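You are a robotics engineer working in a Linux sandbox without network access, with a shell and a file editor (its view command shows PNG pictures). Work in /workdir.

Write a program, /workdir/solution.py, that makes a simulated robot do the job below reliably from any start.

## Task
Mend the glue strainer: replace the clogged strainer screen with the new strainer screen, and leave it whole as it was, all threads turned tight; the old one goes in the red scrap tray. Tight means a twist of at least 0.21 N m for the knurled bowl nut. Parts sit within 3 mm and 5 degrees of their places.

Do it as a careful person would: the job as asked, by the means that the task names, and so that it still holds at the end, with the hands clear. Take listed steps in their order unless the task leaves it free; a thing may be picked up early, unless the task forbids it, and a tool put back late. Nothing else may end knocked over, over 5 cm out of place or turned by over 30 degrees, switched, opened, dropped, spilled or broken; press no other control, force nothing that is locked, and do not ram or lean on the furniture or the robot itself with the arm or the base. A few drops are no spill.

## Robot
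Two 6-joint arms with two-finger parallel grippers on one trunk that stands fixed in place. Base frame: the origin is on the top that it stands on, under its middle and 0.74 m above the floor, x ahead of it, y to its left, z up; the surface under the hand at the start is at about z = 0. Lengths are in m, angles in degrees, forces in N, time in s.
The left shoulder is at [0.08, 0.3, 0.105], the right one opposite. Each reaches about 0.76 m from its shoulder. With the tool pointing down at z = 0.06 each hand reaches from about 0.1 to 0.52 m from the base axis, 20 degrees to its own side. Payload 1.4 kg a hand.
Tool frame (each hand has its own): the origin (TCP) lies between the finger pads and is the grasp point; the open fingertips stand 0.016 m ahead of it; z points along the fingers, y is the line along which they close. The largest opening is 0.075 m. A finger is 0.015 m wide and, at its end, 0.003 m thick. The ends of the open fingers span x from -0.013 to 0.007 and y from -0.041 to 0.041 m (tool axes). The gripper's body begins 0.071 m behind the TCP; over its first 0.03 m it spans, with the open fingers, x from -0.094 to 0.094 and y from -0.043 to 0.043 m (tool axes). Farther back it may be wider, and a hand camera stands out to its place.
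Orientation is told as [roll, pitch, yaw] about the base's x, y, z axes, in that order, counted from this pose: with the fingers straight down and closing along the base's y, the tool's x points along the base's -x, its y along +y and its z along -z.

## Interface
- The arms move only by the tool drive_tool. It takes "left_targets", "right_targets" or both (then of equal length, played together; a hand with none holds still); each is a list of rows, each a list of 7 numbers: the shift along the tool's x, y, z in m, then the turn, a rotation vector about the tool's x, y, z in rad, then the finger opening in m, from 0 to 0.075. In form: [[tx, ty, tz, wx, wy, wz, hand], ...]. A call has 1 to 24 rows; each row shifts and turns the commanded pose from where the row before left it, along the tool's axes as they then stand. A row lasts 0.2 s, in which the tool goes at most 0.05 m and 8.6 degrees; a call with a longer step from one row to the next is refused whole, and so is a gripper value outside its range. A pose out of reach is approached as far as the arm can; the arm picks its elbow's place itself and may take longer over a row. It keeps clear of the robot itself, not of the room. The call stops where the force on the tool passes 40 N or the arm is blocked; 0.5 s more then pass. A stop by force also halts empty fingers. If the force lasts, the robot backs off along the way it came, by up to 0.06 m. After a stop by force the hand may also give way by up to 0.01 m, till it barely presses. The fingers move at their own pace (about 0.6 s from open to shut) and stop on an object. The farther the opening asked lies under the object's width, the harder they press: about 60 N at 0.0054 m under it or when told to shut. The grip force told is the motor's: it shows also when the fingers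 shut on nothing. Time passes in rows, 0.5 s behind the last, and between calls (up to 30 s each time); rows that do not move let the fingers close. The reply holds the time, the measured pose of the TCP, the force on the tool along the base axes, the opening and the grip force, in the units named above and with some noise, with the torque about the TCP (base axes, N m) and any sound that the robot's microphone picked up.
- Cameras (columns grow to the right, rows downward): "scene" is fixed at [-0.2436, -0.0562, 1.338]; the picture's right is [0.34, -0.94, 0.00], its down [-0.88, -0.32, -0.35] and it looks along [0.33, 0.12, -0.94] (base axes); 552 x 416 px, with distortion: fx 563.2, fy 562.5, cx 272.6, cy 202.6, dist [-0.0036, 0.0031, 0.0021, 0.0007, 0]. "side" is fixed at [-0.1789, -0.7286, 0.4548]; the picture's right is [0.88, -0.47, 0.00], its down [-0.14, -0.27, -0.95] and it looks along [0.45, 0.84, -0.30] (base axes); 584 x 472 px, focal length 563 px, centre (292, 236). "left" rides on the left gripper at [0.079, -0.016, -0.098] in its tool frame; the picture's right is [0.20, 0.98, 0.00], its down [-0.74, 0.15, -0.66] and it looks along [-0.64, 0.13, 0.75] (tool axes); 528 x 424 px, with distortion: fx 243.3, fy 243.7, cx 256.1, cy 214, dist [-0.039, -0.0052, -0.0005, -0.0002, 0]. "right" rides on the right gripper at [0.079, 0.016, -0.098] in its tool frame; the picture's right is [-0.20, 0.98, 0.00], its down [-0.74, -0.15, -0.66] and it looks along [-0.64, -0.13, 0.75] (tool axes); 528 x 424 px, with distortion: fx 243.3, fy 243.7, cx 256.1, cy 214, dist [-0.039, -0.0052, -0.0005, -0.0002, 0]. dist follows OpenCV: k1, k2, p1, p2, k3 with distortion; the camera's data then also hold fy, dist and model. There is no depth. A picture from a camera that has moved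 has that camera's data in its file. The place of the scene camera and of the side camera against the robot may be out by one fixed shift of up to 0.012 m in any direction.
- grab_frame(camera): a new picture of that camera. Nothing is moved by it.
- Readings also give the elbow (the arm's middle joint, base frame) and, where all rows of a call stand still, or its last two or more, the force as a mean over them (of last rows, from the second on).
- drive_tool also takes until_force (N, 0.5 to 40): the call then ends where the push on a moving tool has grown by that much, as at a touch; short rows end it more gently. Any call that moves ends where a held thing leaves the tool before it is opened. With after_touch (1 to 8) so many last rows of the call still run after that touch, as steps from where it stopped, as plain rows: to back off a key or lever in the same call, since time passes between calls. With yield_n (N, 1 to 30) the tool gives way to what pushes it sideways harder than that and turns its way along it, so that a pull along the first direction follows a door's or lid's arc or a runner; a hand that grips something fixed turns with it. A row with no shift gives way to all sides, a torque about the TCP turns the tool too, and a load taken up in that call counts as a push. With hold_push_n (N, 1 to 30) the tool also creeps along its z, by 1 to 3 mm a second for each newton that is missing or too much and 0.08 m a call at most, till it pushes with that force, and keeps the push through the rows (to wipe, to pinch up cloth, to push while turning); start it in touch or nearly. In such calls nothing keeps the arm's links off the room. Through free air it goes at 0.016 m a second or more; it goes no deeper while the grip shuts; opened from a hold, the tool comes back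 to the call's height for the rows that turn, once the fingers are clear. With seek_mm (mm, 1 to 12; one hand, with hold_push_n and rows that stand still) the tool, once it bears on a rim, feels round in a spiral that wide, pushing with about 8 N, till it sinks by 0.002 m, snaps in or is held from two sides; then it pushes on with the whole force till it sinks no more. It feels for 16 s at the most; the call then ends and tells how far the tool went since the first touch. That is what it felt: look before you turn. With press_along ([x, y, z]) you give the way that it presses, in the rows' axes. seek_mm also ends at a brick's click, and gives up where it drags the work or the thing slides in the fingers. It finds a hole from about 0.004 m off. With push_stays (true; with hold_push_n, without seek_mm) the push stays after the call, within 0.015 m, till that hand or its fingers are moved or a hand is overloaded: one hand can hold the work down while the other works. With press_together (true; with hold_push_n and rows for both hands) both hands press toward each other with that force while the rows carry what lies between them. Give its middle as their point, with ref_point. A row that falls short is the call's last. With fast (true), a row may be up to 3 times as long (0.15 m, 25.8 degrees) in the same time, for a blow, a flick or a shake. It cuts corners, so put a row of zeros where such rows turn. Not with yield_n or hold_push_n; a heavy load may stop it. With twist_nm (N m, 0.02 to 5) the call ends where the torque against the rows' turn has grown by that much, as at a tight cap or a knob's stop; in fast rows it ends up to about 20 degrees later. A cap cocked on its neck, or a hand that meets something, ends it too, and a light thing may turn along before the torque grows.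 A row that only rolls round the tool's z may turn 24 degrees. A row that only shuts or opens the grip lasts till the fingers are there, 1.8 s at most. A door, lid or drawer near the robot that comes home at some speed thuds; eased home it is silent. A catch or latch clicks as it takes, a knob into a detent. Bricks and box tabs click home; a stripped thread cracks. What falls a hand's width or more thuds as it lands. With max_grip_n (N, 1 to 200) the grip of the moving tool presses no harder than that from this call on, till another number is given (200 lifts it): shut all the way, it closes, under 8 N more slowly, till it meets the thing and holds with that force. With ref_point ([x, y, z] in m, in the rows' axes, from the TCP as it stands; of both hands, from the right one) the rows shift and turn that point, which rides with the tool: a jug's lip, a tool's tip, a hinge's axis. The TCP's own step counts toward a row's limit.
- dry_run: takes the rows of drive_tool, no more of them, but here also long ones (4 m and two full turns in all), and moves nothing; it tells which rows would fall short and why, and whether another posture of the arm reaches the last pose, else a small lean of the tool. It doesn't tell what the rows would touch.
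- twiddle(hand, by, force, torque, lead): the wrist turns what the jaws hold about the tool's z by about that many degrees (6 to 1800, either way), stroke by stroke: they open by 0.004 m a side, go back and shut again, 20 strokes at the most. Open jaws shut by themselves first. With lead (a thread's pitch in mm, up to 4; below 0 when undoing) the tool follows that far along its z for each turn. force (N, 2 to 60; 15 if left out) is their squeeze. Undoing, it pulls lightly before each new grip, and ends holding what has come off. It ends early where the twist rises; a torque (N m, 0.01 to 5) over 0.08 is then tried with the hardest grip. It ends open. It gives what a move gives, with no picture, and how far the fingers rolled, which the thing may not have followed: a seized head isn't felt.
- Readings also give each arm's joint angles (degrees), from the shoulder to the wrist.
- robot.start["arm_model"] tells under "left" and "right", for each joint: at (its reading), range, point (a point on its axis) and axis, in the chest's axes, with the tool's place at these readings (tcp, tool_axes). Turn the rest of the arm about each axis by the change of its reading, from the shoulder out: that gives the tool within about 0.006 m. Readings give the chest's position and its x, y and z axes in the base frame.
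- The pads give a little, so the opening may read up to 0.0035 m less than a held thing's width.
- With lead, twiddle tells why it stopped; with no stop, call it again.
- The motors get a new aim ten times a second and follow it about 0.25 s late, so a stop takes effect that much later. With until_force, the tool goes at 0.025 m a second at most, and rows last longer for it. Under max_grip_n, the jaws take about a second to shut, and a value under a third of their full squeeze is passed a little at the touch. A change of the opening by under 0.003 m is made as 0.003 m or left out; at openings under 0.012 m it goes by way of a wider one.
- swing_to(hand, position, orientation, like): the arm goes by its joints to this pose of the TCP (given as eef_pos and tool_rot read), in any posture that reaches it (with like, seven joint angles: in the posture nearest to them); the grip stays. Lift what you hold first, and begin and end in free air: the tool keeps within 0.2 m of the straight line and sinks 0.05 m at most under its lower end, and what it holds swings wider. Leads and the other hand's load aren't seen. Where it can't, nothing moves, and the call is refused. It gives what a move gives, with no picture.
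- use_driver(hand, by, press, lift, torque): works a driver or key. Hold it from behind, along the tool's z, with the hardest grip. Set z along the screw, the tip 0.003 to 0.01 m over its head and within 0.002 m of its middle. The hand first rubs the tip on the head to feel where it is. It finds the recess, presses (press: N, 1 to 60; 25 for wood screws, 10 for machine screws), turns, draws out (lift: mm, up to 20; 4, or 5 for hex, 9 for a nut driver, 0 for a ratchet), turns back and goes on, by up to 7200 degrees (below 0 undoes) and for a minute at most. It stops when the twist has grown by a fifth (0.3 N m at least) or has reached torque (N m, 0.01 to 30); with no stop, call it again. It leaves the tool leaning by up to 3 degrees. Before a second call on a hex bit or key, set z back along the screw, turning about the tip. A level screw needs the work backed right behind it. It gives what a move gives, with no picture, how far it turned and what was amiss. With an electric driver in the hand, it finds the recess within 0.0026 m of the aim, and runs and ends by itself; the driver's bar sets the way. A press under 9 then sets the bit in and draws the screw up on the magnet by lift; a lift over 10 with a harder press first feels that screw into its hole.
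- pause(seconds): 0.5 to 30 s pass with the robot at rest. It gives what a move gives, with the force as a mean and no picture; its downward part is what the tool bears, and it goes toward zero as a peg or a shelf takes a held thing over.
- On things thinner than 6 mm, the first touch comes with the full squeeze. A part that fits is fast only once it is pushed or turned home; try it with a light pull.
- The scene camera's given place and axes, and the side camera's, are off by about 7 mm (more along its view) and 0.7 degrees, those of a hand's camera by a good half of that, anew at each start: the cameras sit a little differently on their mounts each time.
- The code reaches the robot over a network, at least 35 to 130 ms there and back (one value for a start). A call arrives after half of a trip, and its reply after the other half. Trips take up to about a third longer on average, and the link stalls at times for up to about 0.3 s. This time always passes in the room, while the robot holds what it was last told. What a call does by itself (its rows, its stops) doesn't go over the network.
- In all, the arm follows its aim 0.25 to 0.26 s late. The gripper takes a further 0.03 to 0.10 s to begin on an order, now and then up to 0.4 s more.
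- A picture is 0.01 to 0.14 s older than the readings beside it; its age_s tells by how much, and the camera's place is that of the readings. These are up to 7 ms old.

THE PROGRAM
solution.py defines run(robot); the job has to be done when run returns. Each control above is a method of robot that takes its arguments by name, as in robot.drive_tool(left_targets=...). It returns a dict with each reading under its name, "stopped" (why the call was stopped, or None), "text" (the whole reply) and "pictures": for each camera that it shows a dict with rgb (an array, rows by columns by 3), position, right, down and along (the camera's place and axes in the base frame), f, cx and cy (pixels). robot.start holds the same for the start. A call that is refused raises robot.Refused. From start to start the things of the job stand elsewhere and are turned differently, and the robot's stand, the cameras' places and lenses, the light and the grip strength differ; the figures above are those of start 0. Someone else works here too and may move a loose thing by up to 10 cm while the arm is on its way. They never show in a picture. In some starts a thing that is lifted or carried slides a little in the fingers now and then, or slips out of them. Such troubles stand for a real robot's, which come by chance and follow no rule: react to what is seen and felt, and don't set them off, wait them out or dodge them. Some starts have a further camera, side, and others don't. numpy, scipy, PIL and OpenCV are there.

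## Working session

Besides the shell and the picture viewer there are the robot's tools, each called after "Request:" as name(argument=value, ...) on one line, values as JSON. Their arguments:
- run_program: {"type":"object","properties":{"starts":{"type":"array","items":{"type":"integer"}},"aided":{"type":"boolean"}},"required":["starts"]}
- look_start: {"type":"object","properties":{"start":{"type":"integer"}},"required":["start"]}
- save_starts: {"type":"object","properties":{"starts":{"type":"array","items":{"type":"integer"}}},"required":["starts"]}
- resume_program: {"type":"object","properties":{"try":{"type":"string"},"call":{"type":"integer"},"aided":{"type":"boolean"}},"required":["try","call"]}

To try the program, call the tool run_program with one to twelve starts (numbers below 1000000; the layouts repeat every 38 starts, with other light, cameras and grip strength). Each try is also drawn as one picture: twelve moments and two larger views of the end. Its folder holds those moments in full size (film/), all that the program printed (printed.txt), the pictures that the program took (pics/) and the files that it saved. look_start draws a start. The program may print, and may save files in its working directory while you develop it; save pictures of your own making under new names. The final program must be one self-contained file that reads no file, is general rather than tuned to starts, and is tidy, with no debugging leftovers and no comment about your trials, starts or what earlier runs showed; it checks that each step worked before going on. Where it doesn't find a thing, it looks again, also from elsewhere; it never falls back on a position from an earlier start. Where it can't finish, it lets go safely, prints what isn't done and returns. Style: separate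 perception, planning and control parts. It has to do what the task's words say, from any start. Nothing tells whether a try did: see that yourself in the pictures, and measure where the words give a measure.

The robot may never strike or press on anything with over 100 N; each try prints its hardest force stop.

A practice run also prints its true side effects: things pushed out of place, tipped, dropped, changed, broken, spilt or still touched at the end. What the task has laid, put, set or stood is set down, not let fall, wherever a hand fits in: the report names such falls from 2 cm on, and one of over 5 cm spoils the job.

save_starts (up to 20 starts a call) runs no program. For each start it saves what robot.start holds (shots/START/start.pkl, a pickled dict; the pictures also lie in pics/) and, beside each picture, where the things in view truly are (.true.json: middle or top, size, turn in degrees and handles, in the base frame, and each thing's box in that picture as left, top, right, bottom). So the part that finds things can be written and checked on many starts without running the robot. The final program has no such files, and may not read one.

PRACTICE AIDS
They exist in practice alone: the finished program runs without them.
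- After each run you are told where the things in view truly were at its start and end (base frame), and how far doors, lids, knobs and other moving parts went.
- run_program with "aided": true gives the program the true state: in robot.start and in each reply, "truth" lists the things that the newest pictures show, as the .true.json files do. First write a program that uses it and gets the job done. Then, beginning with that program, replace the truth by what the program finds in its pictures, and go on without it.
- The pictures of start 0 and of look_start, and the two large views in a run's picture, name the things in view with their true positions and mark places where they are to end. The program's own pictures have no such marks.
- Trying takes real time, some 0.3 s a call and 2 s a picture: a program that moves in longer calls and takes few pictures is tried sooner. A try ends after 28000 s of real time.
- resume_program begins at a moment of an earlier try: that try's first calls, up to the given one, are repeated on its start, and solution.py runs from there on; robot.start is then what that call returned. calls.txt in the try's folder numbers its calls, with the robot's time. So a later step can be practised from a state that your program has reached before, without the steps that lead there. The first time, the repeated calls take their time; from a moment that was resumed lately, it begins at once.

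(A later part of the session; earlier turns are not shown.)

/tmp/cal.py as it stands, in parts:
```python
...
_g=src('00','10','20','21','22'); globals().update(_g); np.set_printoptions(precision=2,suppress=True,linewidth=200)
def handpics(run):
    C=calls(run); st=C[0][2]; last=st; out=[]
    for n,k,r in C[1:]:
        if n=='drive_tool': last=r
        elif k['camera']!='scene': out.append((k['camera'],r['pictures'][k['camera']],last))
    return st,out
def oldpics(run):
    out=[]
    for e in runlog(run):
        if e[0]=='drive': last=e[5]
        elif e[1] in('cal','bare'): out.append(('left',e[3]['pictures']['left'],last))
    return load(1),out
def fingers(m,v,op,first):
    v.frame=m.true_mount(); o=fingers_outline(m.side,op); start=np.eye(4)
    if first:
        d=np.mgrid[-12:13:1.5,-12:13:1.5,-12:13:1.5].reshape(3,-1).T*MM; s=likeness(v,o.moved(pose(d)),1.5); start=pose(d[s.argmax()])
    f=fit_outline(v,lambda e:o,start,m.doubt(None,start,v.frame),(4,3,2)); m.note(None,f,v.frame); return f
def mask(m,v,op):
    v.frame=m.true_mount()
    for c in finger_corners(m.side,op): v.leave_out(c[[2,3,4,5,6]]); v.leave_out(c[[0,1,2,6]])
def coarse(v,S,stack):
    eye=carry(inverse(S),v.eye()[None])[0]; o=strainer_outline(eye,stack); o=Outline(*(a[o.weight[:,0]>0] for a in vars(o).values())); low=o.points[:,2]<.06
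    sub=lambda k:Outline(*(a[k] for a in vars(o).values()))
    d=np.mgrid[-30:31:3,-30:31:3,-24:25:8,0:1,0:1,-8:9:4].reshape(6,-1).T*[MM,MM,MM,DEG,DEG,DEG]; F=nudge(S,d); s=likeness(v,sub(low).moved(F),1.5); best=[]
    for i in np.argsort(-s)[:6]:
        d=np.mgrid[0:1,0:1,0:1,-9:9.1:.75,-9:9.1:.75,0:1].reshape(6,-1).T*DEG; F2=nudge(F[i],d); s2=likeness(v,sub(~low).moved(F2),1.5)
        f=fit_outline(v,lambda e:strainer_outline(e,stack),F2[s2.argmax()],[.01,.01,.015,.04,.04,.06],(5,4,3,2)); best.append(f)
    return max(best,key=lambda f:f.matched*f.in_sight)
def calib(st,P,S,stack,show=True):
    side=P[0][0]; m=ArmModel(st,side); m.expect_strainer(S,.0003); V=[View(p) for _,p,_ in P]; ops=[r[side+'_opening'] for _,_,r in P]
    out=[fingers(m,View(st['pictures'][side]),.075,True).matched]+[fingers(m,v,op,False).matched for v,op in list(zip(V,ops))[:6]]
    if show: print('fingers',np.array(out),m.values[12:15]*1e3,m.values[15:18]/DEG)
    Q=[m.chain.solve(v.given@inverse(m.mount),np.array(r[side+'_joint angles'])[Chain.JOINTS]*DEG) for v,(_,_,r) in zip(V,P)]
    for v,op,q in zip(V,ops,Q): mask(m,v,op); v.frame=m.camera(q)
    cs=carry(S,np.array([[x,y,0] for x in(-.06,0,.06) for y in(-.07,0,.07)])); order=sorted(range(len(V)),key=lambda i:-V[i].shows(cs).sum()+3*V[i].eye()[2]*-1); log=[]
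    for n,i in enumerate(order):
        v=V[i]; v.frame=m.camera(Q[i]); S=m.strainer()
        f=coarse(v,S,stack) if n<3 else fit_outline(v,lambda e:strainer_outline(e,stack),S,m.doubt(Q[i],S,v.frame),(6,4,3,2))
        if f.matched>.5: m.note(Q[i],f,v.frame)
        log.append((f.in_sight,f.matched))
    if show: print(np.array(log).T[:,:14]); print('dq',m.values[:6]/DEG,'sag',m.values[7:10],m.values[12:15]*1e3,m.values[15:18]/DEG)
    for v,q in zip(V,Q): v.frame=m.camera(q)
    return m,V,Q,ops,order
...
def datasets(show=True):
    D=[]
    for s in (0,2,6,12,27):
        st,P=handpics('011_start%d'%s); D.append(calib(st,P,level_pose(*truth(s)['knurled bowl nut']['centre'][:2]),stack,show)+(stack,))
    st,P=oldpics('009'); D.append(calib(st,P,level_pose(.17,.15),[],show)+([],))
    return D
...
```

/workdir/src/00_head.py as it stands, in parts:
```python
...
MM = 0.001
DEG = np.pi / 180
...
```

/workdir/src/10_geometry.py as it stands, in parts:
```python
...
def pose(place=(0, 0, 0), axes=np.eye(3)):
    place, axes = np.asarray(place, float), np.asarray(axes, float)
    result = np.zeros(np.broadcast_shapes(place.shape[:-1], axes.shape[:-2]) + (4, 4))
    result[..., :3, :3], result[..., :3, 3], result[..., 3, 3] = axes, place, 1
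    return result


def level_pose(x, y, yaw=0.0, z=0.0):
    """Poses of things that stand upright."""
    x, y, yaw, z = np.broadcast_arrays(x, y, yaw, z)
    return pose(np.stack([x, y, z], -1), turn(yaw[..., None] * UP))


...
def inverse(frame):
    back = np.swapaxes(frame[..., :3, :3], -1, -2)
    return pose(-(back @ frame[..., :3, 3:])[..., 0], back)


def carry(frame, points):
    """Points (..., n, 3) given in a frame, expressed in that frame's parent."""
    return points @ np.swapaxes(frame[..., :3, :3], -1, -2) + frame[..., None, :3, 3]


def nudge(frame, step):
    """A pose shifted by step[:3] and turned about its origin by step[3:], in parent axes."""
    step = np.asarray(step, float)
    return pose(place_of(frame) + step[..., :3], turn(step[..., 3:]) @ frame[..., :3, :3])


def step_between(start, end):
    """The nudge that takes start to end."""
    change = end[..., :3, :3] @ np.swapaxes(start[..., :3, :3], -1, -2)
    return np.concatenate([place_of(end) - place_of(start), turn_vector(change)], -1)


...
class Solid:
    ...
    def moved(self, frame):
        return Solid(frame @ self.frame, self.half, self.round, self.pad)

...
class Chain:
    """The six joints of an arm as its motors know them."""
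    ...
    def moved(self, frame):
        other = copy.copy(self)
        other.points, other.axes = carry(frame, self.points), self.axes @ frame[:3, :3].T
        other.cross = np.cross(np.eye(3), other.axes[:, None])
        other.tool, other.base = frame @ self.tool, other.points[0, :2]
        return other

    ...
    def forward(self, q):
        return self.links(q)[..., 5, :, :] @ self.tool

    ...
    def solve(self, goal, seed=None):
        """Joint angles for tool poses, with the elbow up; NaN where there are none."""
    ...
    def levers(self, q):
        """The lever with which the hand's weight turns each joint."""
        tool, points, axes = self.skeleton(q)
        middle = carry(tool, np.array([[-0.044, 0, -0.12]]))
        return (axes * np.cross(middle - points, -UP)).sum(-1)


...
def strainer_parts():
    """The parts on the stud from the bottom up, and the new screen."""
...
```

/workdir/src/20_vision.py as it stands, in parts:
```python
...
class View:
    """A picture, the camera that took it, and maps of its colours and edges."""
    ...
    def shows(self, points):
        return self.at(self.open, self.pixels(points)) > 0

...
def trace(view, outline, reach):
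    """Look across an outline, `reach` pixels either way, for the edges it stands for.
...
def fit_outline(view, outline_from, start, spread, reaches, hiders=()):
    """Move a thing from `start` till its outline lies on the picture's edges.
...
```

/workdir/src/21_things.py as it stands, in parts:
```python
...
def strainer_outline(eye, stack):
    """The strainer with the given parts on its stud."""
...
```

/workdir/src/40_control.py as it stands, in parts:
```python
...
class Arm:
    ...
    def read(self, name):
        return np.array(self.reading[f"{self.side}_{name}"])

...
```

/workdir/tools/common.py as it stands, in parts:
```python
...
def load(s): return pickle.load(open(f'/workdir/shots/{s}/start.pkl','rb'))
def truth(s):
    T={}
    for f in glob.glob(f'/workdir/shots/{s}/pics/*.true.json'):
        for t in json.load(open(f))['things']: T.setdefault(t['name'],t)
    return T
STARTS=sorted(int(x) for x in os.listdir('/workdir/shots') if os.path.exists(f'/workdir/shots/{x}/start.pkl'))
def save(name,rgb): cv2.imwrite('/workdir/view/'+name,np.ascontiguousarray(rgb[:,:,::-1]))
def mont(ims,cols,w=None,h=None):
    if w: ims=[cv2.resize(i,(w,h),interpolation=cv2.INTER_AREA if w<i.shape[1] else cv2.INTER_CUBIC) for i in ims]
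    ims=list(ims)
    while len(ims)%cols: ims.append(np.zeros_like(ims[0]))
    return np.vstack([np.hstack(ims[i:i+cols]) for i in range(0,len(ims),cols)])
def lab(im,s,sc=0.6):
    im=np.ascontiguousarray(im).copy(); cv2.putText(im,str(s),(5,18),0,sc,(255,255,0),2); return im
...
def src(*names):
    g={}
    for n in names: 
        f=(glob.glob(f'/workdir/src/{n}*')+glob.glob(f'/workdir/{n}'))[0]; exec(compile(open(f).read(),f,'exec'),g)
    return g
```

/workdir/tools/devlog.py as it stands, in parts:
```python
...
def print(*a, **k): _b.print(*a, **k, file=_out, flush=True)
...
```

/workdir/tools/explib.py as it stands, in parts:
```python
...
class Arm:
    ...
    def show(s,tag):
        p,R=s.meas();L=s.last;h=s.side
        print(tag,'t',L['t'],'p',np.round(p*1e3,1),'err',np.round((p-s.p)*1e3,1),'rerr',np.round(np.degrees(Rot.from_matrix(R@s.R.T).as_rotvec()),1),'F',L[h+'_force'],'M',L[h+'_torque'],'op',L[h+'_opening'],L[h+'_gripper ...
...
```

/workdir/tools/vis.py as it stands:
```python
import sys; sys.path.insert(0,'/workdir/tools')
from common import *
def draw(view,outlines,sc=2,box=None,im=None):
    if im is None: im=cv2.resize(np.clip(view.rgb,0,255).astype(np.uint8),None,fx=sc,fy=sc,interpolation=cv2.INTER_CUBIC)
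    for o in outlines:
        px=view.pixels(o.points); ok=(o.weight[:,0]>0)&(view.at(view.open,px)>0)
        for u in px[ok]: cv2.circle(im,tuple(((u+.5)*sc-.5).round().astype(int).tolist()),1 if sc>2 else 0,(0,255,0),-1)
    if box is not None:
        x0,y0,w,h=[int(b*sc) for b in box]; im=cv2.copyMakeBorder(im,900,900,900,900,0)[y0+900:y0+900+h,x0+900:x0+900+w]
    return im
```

```bash
cd /workdir && OMP_NUM_THREADS=1 python /tmp/f1.py side; cat > /tmp/m.py <<'E'
import sys; sys.path.insert(0,'/workdir/tools')
from common import *
save('a.png',mont([lab(cv2.resize(load(s)['pictures']['side']['rgb'],(400,320),interpolation=cv2.INTER_AREA),s) for s in STARTS[:20]],5))
E
python /tmp/m.py
```

```text
0 reg 0.55 0.82 |L [ 2. -0.] 0.37 1.00 0.31 0 |S [-2. -7.] 0.43 1.00 0.68 |T [ 86. -67.] 0.19 1.00 0.12 51 |N [ -3. -13.] 0.36 1.00 0.81 2.0
1 reg 0.62 0.61 |L [9. 6.] 0.83 0.90 0.60 -1 |S [  7. -20.] 0.74 1.00 0.42 |T [ 1. 54.] 0.74 1.00 0.31 3 |N [ 8. -4.] 0.44 1.00 0.95 1.8
2 reg 0.72 0.79 |L [14. 14.] 0.68 1.00 0.51 0 |S [ 4. -1.] 0.54 1.00 0.50 |T [-10.  10.] 0.35 1.00 0.25 -89 |N [ 173. -311.] 0.28 1.00 0.31 1.9
3 reg 1.00 0.69 |L [ 1. 16.] 0.35 1.00 0.38 1 |S [ 4. 10.] 0.30 1.00 0.53 |T [-14. 100.] 0.16 1.00 0.21 -5 |N [-0.  8.] 0.39 1.00 0.80 1.9
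4 reg 0.68 0.61 |L [ 8. 10.] 0.71 1.00 0.69 0 |S [0. 1.] 0.43 1.00 0.48 |T [13.  8.] 0.10 1.00 0.52 90 |N [-1.  1.] 0.40 1.00 0.82 1.9
5 reg 1.00 0.94 |L [13. -3.] 0.42 1.00 0.47 -1 |S [1. 1.] 1.16 1.00 0.69 |T [ 48. -35.] 0.41 1.00 0.29 0 |N [1. 0.] 0.64 1.00 0.93 2.1
6 reg 1.00 0.68 |L [-1. 21.] 0.57 0.94 0.25 0 |S [3. 2.] 0.28 1.00 0.55 |T [0. 3.] 0.59 1.00 0.58 0 |N [2. 2.] 0.70 1.00 0.80 1.8
7 reg 0.80 0.94 |L [ 16. -12.] 0.76 0.80 0.52 0 |S [ 2. -1.] 0.66 1.00 0.58 |T [17. -5.] 0.47 1.00 0.42 1 |N [ 2. -2.] 0.33 1.00 0.81 2.0
9 reg 1.00 0.81 |L [ 9. 12.] 0.85 1.00 0.75 1 |S [ 7. -3.] 0.42 1.00 0.68 |T [-33. -20.] 0.69 1.00 0.31 25 |N [ 121. -289.] 0.27 1.00 0.55 1.9
10 reg 0.58 0.73 |L [ 2. -1.] 0.73 1.00 0.46 0 |S [-4. -7.] 0.28 1.00 0.66 |T [-13.  -4.] 0.66 1.00 0.33 -1 |N [-3. -8.] 0.28 1.00 0.91 1.9
11 reg 1.00 0.97 |L [ 4. -4.] 0.85 1.00 0.78 -1 |S [1. 4.] 1.03 1.00 0.49 |T [49.  9.] 0.25 0.81 0.15 -71 |N [-173.   -2.] 0.36 1.00 0.68 2.0
12 reg 0.71 0.90 |L [ 7. -9.] 0.48 1.00 0.49 0 |S [-0.  0.] 0.72 1.00 0.41 |T [-49. -11.] 0.47 1.00 0.27 -63 |N [ 1. -1.] 0.32 1.00 0.50 2.0
13 reg 1.00 0.84 |L [19. 29.] 0.50 1.00 0.50 0 |S [ -9. -12.] 0.76 1.00 0.24 |T [44. -3.] 0.19 1.00 0.12 3 |N [5. 7.] 0.30 1.00 0.95 2.0
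14 reg 1.00 0.88 |L [ 7. 17.] 0.75 1.00 0.57 -1 |S [-1. -3.] 0.48 1.00 0.67 |T [ -1. -28.] 0.53 1.00 0.25 -1 |N [ 0. -2.] 0.66 1.00 0.89 2.1
15 reg 0.84 0.91 |L [15. -7.] 0.72 1.00 0.54 -1 |S [1. 0.] 1.32 1.00 0.58 |T [ 51. -32.] 0.59 1.00 0.27 -1 |N [ 1. -1.] 0.47 1.00 0.95 2.0
16 reg 0.70 0.76 |L [13. 12.] 1.10 1.00 0.71 1 |S [-3. -3.] 0.54 1.00 0.41 |T [-11.  10.] 0.41 1.00 0.44 89 |N [-4.  2.] 0.56 0.42 0.75 1.8
17 reg 1.00 0.86 |L [11. 12.] 0.80 1.00 0.36 0 |S [1. 0.] 0.37 1.00 0.58 |T [-40.  53.] 0.36 1.00 0.38 77 |N [1. 1.] 0.70 1.00 0.95 1.9
18 reg 1.00 0.91 |L [ 9. -3.] 0.79 1.00 0.28 -1 |S [1. 2.] 0.53 1.00 0.52 |T [-0. -4.] 0.26 1.00 0.67 0 |N [-1.  1.] 0.36 1.00 0.81 1.9
19 reg 0.71 0.47 |L [ 23. 136.] 0.00 1.00 0.50 0 |S [-1.  6.] 0.74 1.00 0.40 |T [-1. 68.] 0.74 1.00 0.25 1 |N [-2. 23.] 0.36 1.00 0.80 1.9
20 reg 0.78 0.92 |L [ 9. -7.] 1.18 1.00 0.79 -1 |S [-1.  1.] 1.06 1.00 0.70 |T [-30.  41.] 0.62 1.00 0.29 -52 |N [126. 361.] 0.21 1.00 0.45 1.8
21 reg 1.00 0.95 |L [ 15. -12.] 1.07 1.00 0.53 0 |S [ 1. -0.] 0.43 1.00 0.53 |T [-1. -2.] 0.27 1.00 0.83 -6 |N [225. 169.] 0.40 1.00 0.59 2.1
22 reg 0.84 0.84 |L [ 15. -12.] 0.90 1.00 0.54 0 |S [1. 0.] 0.84 1.00 0.72 |T [42. 40.] 0.40 1.00 0.38 39 |N [-0. -0.] 0.49 1.00 0.81 2.0
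23 reg 1.00 0.77 |L [19. 15.] 0.75 1.00 0.56 1 |S [-13. -12.] 0.95 1.00 0.30 |T [ 2. -0.] 0.19 1.00 0.83 0 |N [1. 1.] 0.67 0.92 0.93 1.9
24 reg 0.44 0.81 |L [1. 7.] 0.67 1.00 0.55 -1 |S [-2.  5.] 0.86 1.00 0.42 |T [-1. 12.] 0.76 1.00 0.50 -3 |N [-1.  3.] 0.61 1.00 0.88 2.1
25 reg 1.00 0.52 |L [7. 7.] 0.64 1.00 0.53 1 |S [  -4. -105.] 0.23 1.00 0.25 |T [37. 57.] 0.38 1.00 0.17 64 |N [  -4. -168.] 0.19 1.00 0.61 2.0
26 reg 0.45 0.77 |L [7. 0.] 0.83 0.91 0.34 0 |S [ 1. -5.] 0.68 1.00 0.61 |T [-2. -7.] 0.21 1.00 0.33 -5 |N [ 3. -2.] 0.51 1.00 0.76 1.9
27 reg 1.00 0.86 |L [11.  7.] 0.54 1.00 0.51 0 |S [ -9. -16.] 0.54 1.00 0.21 |T [2. 2.] 0.94 1.00 0.67 0 |N [0. 3.] 0.70 1.00 0.86 2.2
28 reg 0.60 0.79 |L [11.  5.] 0.84 0.86 0.33 0 |S [-0. -2.] 0.40 1.00 0.63 |T [-27.  12.] 0.58 1.00 0.17 62 |N [-0. -5.] 0.65 1.00 0.86 2.0
29 reg 0.69 0.54 |L [-18. -11.] 0.65 1.00 0.41 -1 |S [-9. -9.] 0.25 1.00 0.50 |T [17. 53.] 0.24 1.00 0.12 75 |N [-2. -2.] 0.67 1.00 0.93 2.1
30 reg 0.63 0.84 |L [15. -3.] 0.69 1.00 0.56 -2 |S [ 1. -0.] 1.35 1.00 0.67 |T [30. 36.] 0.66 1.00 0.29 40 |N [ 2. -0.] 0.54 1.00 0.92 2.0
31 reg 0.69 0.83 |L [10. 12.] 1.06 1.00 0.72 1 |S [0. 1.] 0.57 1.00 0.67 |T [5. 0.] 0.49 1.00 0.62 0 |N [0. 2.] 0.70 1.00 0.94 2.1
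32 reg 0.38 0.88 |L [ -99. -220.] 0.43 0.84 0.15 53 |S [ 1. -0.] 1.15 1.00 0.53 |T [208. 222.] 0.00 0.96 0.09 -16 |N [-0. -1.] 0.62 1.00 0.81 1.7
33 reg 0.52 0.89 |L [ 8. -4.] 0.57 0.78 0.50 -1 |S [-9.  7.] 0.62 1.00 0.19 |T [-2.  4.] 0.31 1.00 0.69 0 |N [-3.  5.] 0.35 1.00 0.86 1.9
34 reg 0.74 0.91 |L [10. -5.] 0.98 1.00 0.72 -1 |S [0. 0.] 0.69 1.00 0.61 |T [-28.  29.] 0.41 1.00 0.12 41 |N [ 2. -1.] 0.47 1.00 0.87 2.2
35 reg 0.92 0.90 |L [7. 9.] 1.07 1.00 0.47 0 |S [-13. -18.] 0.61 1.00 0.23 |T [3. 4.] 0.75 1.00 0.62 0 |N [-0. -0.] 0.68 1.00 0.94 2.0
36 reg 1.00 0.91 |L [8. 6.] 1.19 1.00 0.62 1 |S [0. 0.] 0.61 1.00 0.60 |T [-10.   9.] 0.71 1.00 0.48 -89 |N [1. 1.] 0.70 1.00 0.86 1.9
37 reg 0.72 0.71 |L [13. 16.] 1.10 1.00 0.74 0 |S [0. 1.] 0.52 1.00 0.58 |T [ 1. 10.] 0.33 1.00 0.48 -90 |N [-0. -0.] 0.70 1.00 0.89 1.8
```

View /workdir/view/a.png

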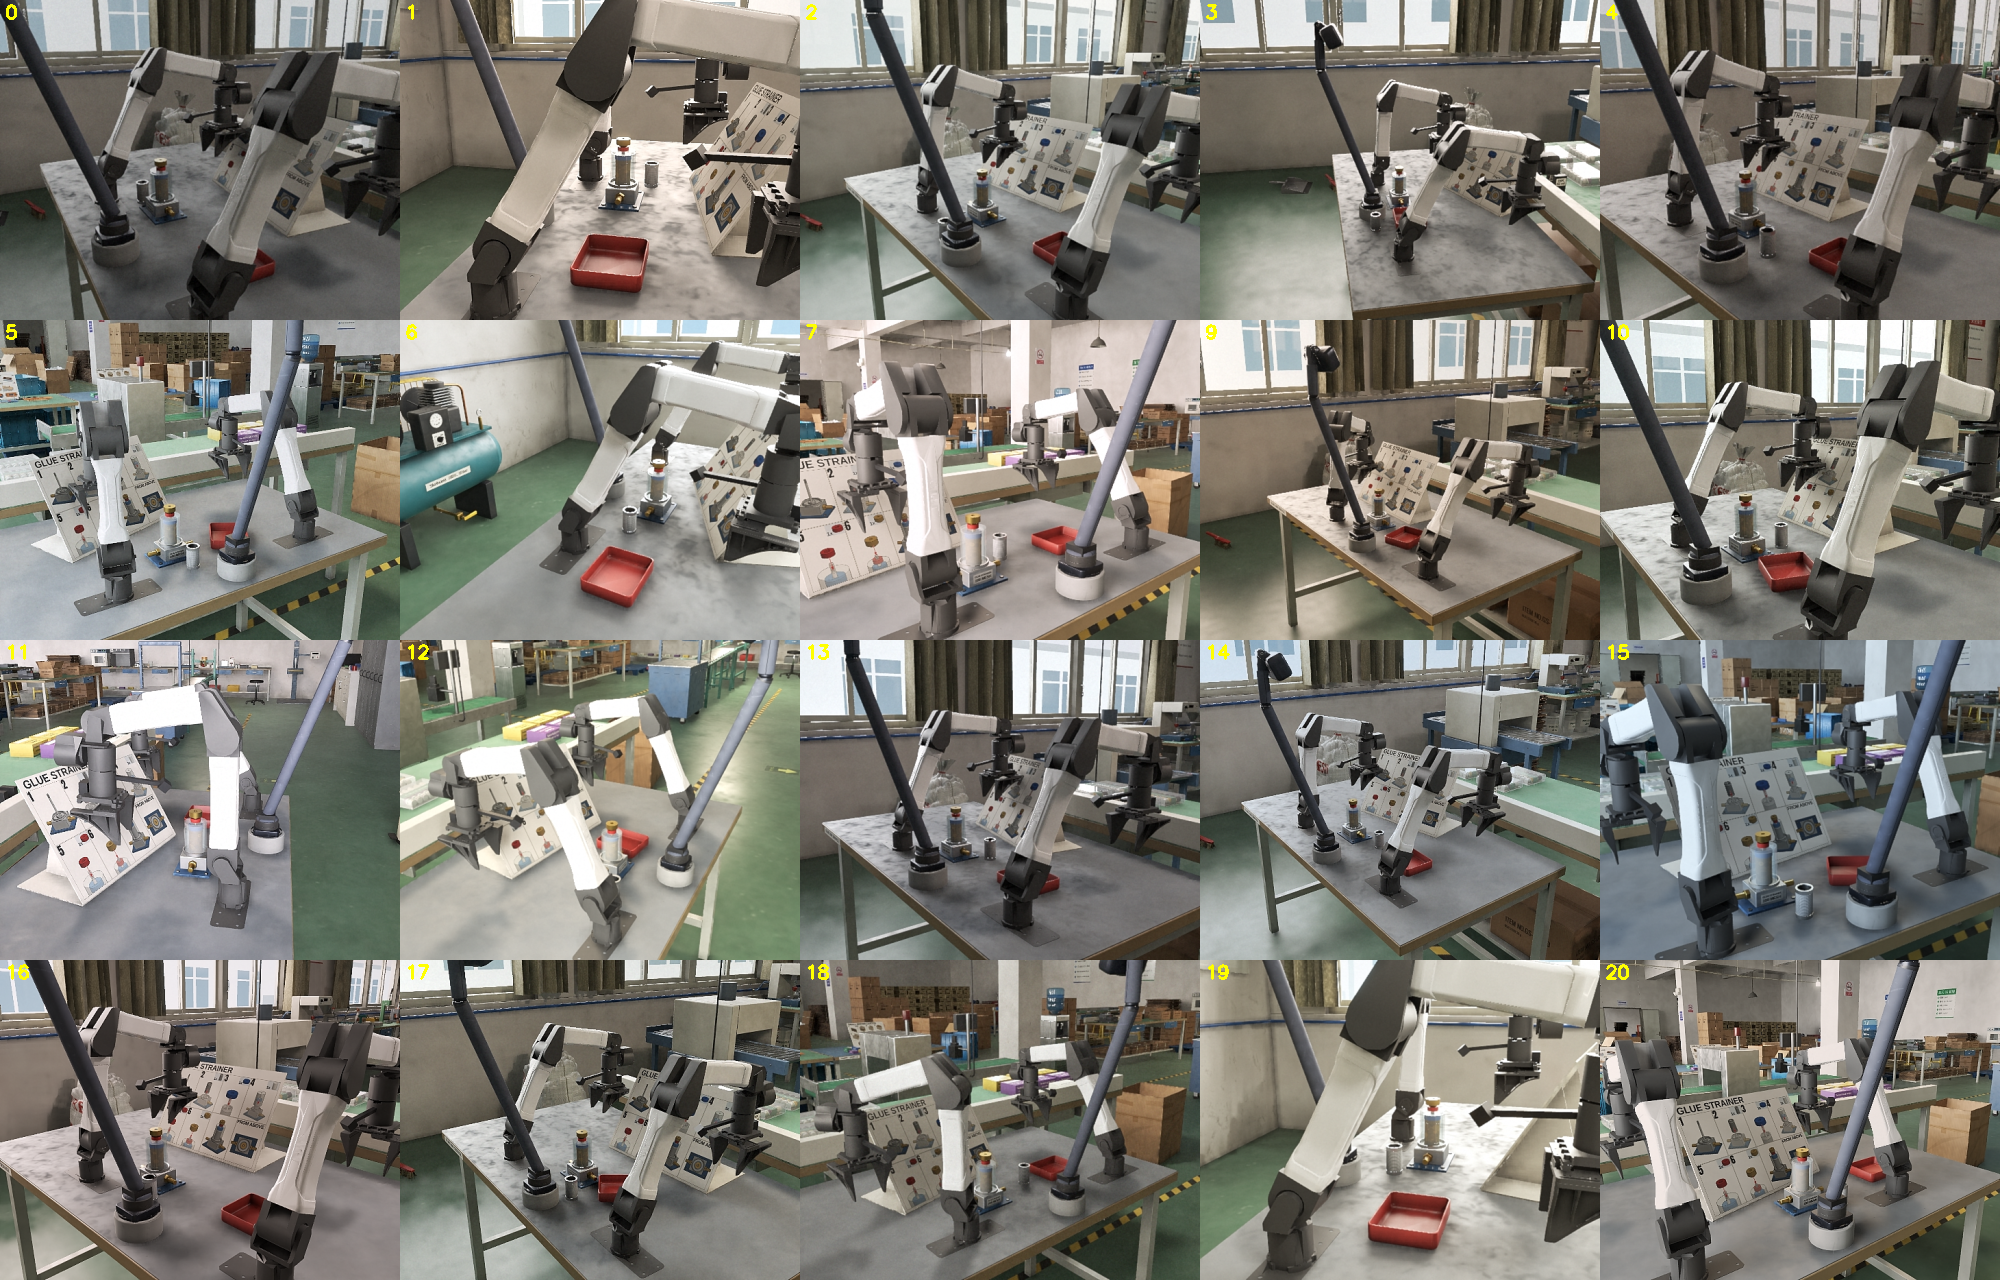

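```bash
cd /workdir && cat > src/22_model.py <<'E'
# ---- where an arm truly is

class ArmModel:
    """How an arm truly stands, and where its camera sits, given what its motors read.

    The unknowns are fitted to pictures of the arm's own fingers and of the strainer: the joints'
    offsets and their sag under load, and nudges of the camera's mount, the arm's foot and the strainer.
    """
    OFFSET, SAG, MOUNT, FOOT, STRAINER = (slice(i, i + 6) for i in range(0, 30, 6))
    SPREAD = np.r_[[2 * DEG] * 6, [0.001, 0.04, 0.05, 0.07, 0.15, 0.001], [4 * MM] * 3, [0.4 * DEG] * 3,
                   [4 * MM] * 3, [0.4 * DEG, 0.7 * DEG, 0.1 * DEG],
                   [2 * MM, 2 * MM, 0.1 * MM, 0.01 * DEG, 0.01 * DEG, 2 * DEG]]
    UNEXPLAINED = np.array([0.4 * MM] * 3 + [0.15 * DEG] * 3)

    def __init__(self, start, side):
        self.side, self.chain = side, Chain(start, side)
        self.mount = inverse(self.chain.tool) @ View(start["pictures"][side]).given
        self.spread = self.SPREAD.copy()
        self.values, self.covariance = np.zeros(30), np.diag(self.spread ** 2)
        self.strainer_guess, self.sightings = np.eye(4), []
        self.body = self.chain      # the chain where it truly stands

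    def strainer(self, values):
        return nudge(self.strainer_guess, values[..., self.STRAINER])

    def foot(self, values):
        foot = pose((*self.chain.base, 0))
        return nudge(foot, values[..., self.FOOT]) @ inverse(foot)

    def error(self, q, values):
        return values[..., self.OFFSET] + values[..., self.SAG] * self.chain.levers(q)

    def true_joints(self, read):
        return read + self.error(read, self.values)

    def read_joints(self, q):
        return q - self.error(q - self.error(q, self.values), self.values)

    def true_mount(self, values=None):
        return nudge(self.mount, (self.values if values is None else values)[..., self.MOUNT])

    def predict(self, read, values):
        """The camera's pose from the strainer at these readings, or from the tool if there are none."""
        if read is None:
            return self.true_mount(values)
        tool = self.foot(values) @ self.chain.forward(read + self.error(read, values))
        return inverse(self.strainer(values)) @ tool @ self.true_mount(values)

    def shift(self, read, frame, believed, values):
        """The nudge from a fitted frame to where the unknowns put the thing, for a camera at `believed`."""
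        return step_between(frame, believed @ inverse(self.predict(read, values)))

    def trials(self):
        return self.values + np.vstack([np.zeros(30), 1e-6 * np.eye(30)])

    def doubt(self, read, frame, believed):
        """The covariance of the pose in which the strainer, or the tool, will show."""
        shifts = self.shift(read, frame, believed, self.trials())
        rates = (shifts[1:] - shifts[0]).T / 1e-6
        return rates @ self.covariance @ rates.T + np.diag(2 * self.UNEXPLAINED) ** 2

    def note(self, read, fit, believed):
        """Learn from a fit of the strainer, or of the fingers if `read` is None."""
        loose = fit.rates * self.UNEXPLAINED * (0.3 if read is None else 1)
        soften = np.linalg.inv(np.linalg.cholesky(np.eye(6) + loose @ loose.T))
        self.sightings.append((read, fit.frame, believed, soften @ fit.rates, soften @ fit.misses))
        for _ in range(2):
            trials = self.trials()
            rows = [trials / self.spread]
            for *sighting, rates, misses in self.sightings:
                off = self.shift(*sighting, trials) @ rates.T - misses
                rows.append(off / np.sqrt(1 + off[0] @ off[0] / 25))
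            off = np.hstack(rows)
            rates = (off[1:] - off[0]).T / 1e-6
            self.covariance = np.linalg.inv(rates.T @ rates)
            self.values = self.values - self.covariance @ rates.T @ off[0]
        self.correct(np.eye(4))

    def correct(self, motion):
        """Let the arm stand where the unknowns say, and then moved by what is known to be left here."""
        self.body = self.chain.moved(motion @ self.foot(self.values))


E
cat > /tmp/c2.py <<'E'
import sys,time; sys.path.insert(0,'/workdir/tools')
from vis import *
globals().update(src('00','10','20','21','22','23')); np.set_printoptions(precision=1,suppress=True,linewidth=200)
old=open('/tmp/cal.py').read(); exec(old[old.index('def handpics'):old.index('def calib')])
stack,new=strainer_parts()
for s in (0,2,6,12,27,1):
    st,P=handpics('011_start%d'%s) if s!=1 else oldpics('009'); stk=stack if s!=1 else []
    side=P[0][0]; m=ArmModel(st,side); m.strainer_guess=S0=level_pose(*truth(s)['knurled bowl nut']['centre'][:2]); V=[View(p) for _,p,_ in P]; ops=[r[side+'_opening'] for _,_,r in P]
    fingers(m,View(st['pictures'][side]),.075,True); [fingers(m,v,op,False) for v,op in list(zip(V,ops))[:4]]
    Q=[m.chain.solve(v.given@inverse(m.mount),np.array(r[side+'_joint angles'])[Chain.JOINTS]*DEG) for v,(_,_,r) in zip(V,P)]
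    cam=lambda q:m.body.forward(m.true_joints(q))@m.true_mount()
    for v,op,q in zip(V,ops,Q): mask(m,v,op); v.frame=cam(q)
    cs=carry(S0,np.array([[x,y,0] for x in(-.06,0,.06) for y in(-.07,0,.07)])); order=sorted(range(len(V)),key=lambda i:-V[i].shows(cs).sum()+3*V[i].eye()[2]*-1); log=[]
    for n,i in enumerate(order):
        v=V[i]; v.frame=cam(Q[i]); S=m.strainer(m.values); D=m.doubt(Q[i],S,v.frame); t=time.time()
        f=coarse(v,S,stk) if n<2 else fit_outline(v,lambda e:strainer_outline(e,stk),S,D,(6,4,3,2))
        if f.matched>.5: m.note(Q[i],f,v.frame)
        tip=lambda F:carry(F,np.array([[0,0,.14]]))[0]
        log.append((f.matched*10,np.linalg.norm(tip(f.frame)-tip(S))*1e3,np.sqrt(np.trace(D[:3,:3]))*1e3,time.time()-t))
    print(s); print(np.array(log).T[:,:20]); x=m.values; print('dq',x[:6]/DEG,'sag',x[7:11]*100,'mount',x[12:15]*1e3,x[15:18]/DEG,'foot',x[18:21]*1e3,x[21:24]/DEG,'S',x[24:26]*1e3,x[29]/DEG)
E
OMP_NUM_THREADS=1 python /tmp/c2.py
```

```text
0
[[ 8.1  8.7  7.1  9.1  9.1  8.3  9.   8.3  9.6  8.4  8.8  8.5  9.   9.   8.9  8.3  8.4  9.1  8.8  9.1]
 [ 6.8  1.8  2.6  1.   0.5  0.4  0.4  1.   0.4  0.3  1.2  0.3  0.6  0.6  0.6  0.3  0.2  0.5  0.8  0.8]
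 [27.3  3.   5.2  1.7  1.6  1.6  1.5  1.6  1.7  1.5  1.4  1.4  1.4  1.4  1.4  1.4  1.4  1.4  1.4  1.4]
 [ 0.9  0.6  0.   0.   0.   0.   0.   0.   0.   0.   0.   0.   0.   0.   0.   0.   0.   0.   0.   0. ]]
dq [-0.8 -0.3 -0.   0.6 -0.5  0.6] sag [ 3.2  3.   1.4 21.7] mount [-0.5  2.6  7.5] [-0.4 -0.1  0.4] foot [ 2.5 -0.8 -2.5] [-0.2 -0.8  0. ] S [-0.6  0.2] 0.5107183433686608
2
[[ 8.6  8.3  6.8  9.3  8.5  8.2  8.4  8.5  7.2  8.5  8.5  9.3  8.4  8.4  8.8  8.   8.1  9.   9.4  9. ]
 [17.7  2.1  5.2  5.1  1.1  1.   0.8  1.4  2.4  0.5  0.9  0.6  0.5  1.   0.8  0.5  0.4  0.9  0.6  0.5]
 [27.2  3.2  5.2  1.9  1.6  1.6  1.6  1.6  1.7  1.4  1.5  1.5  1.5  1.4  1.4  1.4  1.4  1.4  1.4  1.4]
 [ 0.9  0.6  0.   0.   0.   0.   0.   0.   0.   0.   0.   0.   0.   0.   0.   0.   0.   0.   0.   0. ]]
dq [-2.1  0.1 -0.6  3.4 -1.  -0.2] sag [ 0.6  3.9  0.7 24.3] mount [-3.1  3.   7.8] [-0.2 -0.   0. ] foot [ 7.7 -3.1 -5.7] [-0.1 -0.8  0. ] S [-1.9  0.8] 1.4445944851402996
6
[[ 7.4  8.1  7.9  8.2  8.3  8.8  8.3  8.8  8.6  8.   7.1  8.6  8.5  8.   8.2  8.8  8.9  7.2  8.5  8.4]
 [ 6.2  2.5  1.7  1.1  1.4  0.9  1.1  0.7  1.9  0.9  2.4  0.2  0.7  0.7  0.5  1.   0.3  0.5  0.6  1.4]
 [29.3  5.   2.5  1.6  1.6  1.7  1.6  1.5  1.7  1.6  1.6  1.5  1.4  1.4  1.4  1.4  1.4  1.5  1.4  1.4]
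 [ 0.6  0.7  0.   0.   0.   0.   0.   0.   0.   0.   0.   0.   0.   0.   0.   0.   0.   0.   0.   0. ]]
dq [-0.3  0.1  1.   0.4  1.1  2.8] sag [ 1.9 -1.5  6.8 -0.2] mount [-9.  -1.9  5.7] [ 0.1 -0.4 -0.7] foot [ 1.7  1.3 -0.5] [ 0.2 -0.9 -0. ] S [-0.4 -0.3] -0.8908526138241099
12
[[ 8.8  8.1  8.6  8.4  9.3  8.5  8.6  9.1  8.6  8.4  8.2  8.7  8.9  7.9  7.8  8.   7.8  7.9  8.9  8.6]
 [13.9  2.1  1.3  2.2  2.   1.   1.7  2.2  0.9  1.1  1.   1.1  1.1  1.4  1.   0.8  1.1  0.9  0.4  1. ]
 [32.2  4.6  1.9  2.7  1.7  1.5  1.5  1.5  1.5  1.5  1.7  1.5  1.4  1.5  1.4  1.4  1.4  1.4  1.4  1.4]
 [ 0.6  0.6  0.   0.   0.   0.   0.   0.   0.   0.   0.   0.   0.   0.   0.   0.   0.   0.   0.   0. ]]
dq [ 1.1  0.1  0.2 -2.5 -0.1  0.9] sag [ 3.1  1.1  5.4 26.7] mount [1.6 3.  1.5] [-0.4 -0.2  0.3] foot [-2.6  0.7 -1.3] [-0.4 -1.1 -0. ] S [ 0.6 -0.2] -1.2898103147729443
27
[[ 7.3  6.7  7.7  7.6  7.8  7.8  8.3  7.7  7.5  8.2  8.   7.8  7.5  7.   8.3  7.4  7.6  8.4  7.7  7.6]
 [ 4.5  6.6  1.3  0.8  1.4  2.   1.7  1.3  1.7  1.7  0.9  1.1  1.2  0.9  0.6  0.4  1.3  0.6  0.5  0.4]
 [29.7  7.   2.1  1.7  1.6  1.9  1.6  1.5  1.5  1.5  1.5  1.5  1.6  1.5  1.4  1.5  1.5  1.4  1.4  1.4]
 [ 0.6  0.5  0.   0.   0.   0.   0.   0.   0.   0.   0.   0.   0.   0.   0.   0.   0.   0.   0.   0. ]]
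dq [-0.5  0.   0.7  0.1 -1.2 -0. ] sag [ 2.5 -2.1  9.8 23.2] mount [ 2.5 -2.9 -4. ] [-0.2 -0.2 -0.8] foot [ 1.2  0.5 -1.7] [-0.1 -1.  -0. ] S [-0.3 -0.1] -0.5656229626861652
1
[[ 8.8  8.7  8.1  8.2  7.8  8.8  8.8  9.4  9.1  9.4  9.1  8.1  9.3  8.7  8.6  8.7  8.7  8.6  9.2  8.7]
 [ 5.5  2.6  0.8  1.1  0.9  1.   1.2  0.5  0.4  0.9  0.5  0.9  0.4  0.9  0.4  0.2  0.8  0.3  0.5  0.8]
 [25.6  2.   1.7  1.5  1.5  1.6  1.7  1.5  1.4  1.4  1.5  1.5  1.4  1.5  1.5  1.4  1.5  1.5  1.4  1.5]
 [ 0.7  0.6  0.   0.   0.   0.   0.   0.   0.   0.   0.   0.   0.   0.   0.   0.   0.   0.   0.   0. ]]
dq [ 0.5  0.2  0.1 -1.5  0.8  1.4] sag [-1.4  0.2  7.7  7.3] mount [-9.7  2.9  5.4] [-0.1 -0.   0.2] foot [-2.4  1.5 -0.7] [ 0.3 -0.9 -0. ] S [ 0.6 -0.4] -0.3931993051693253
```

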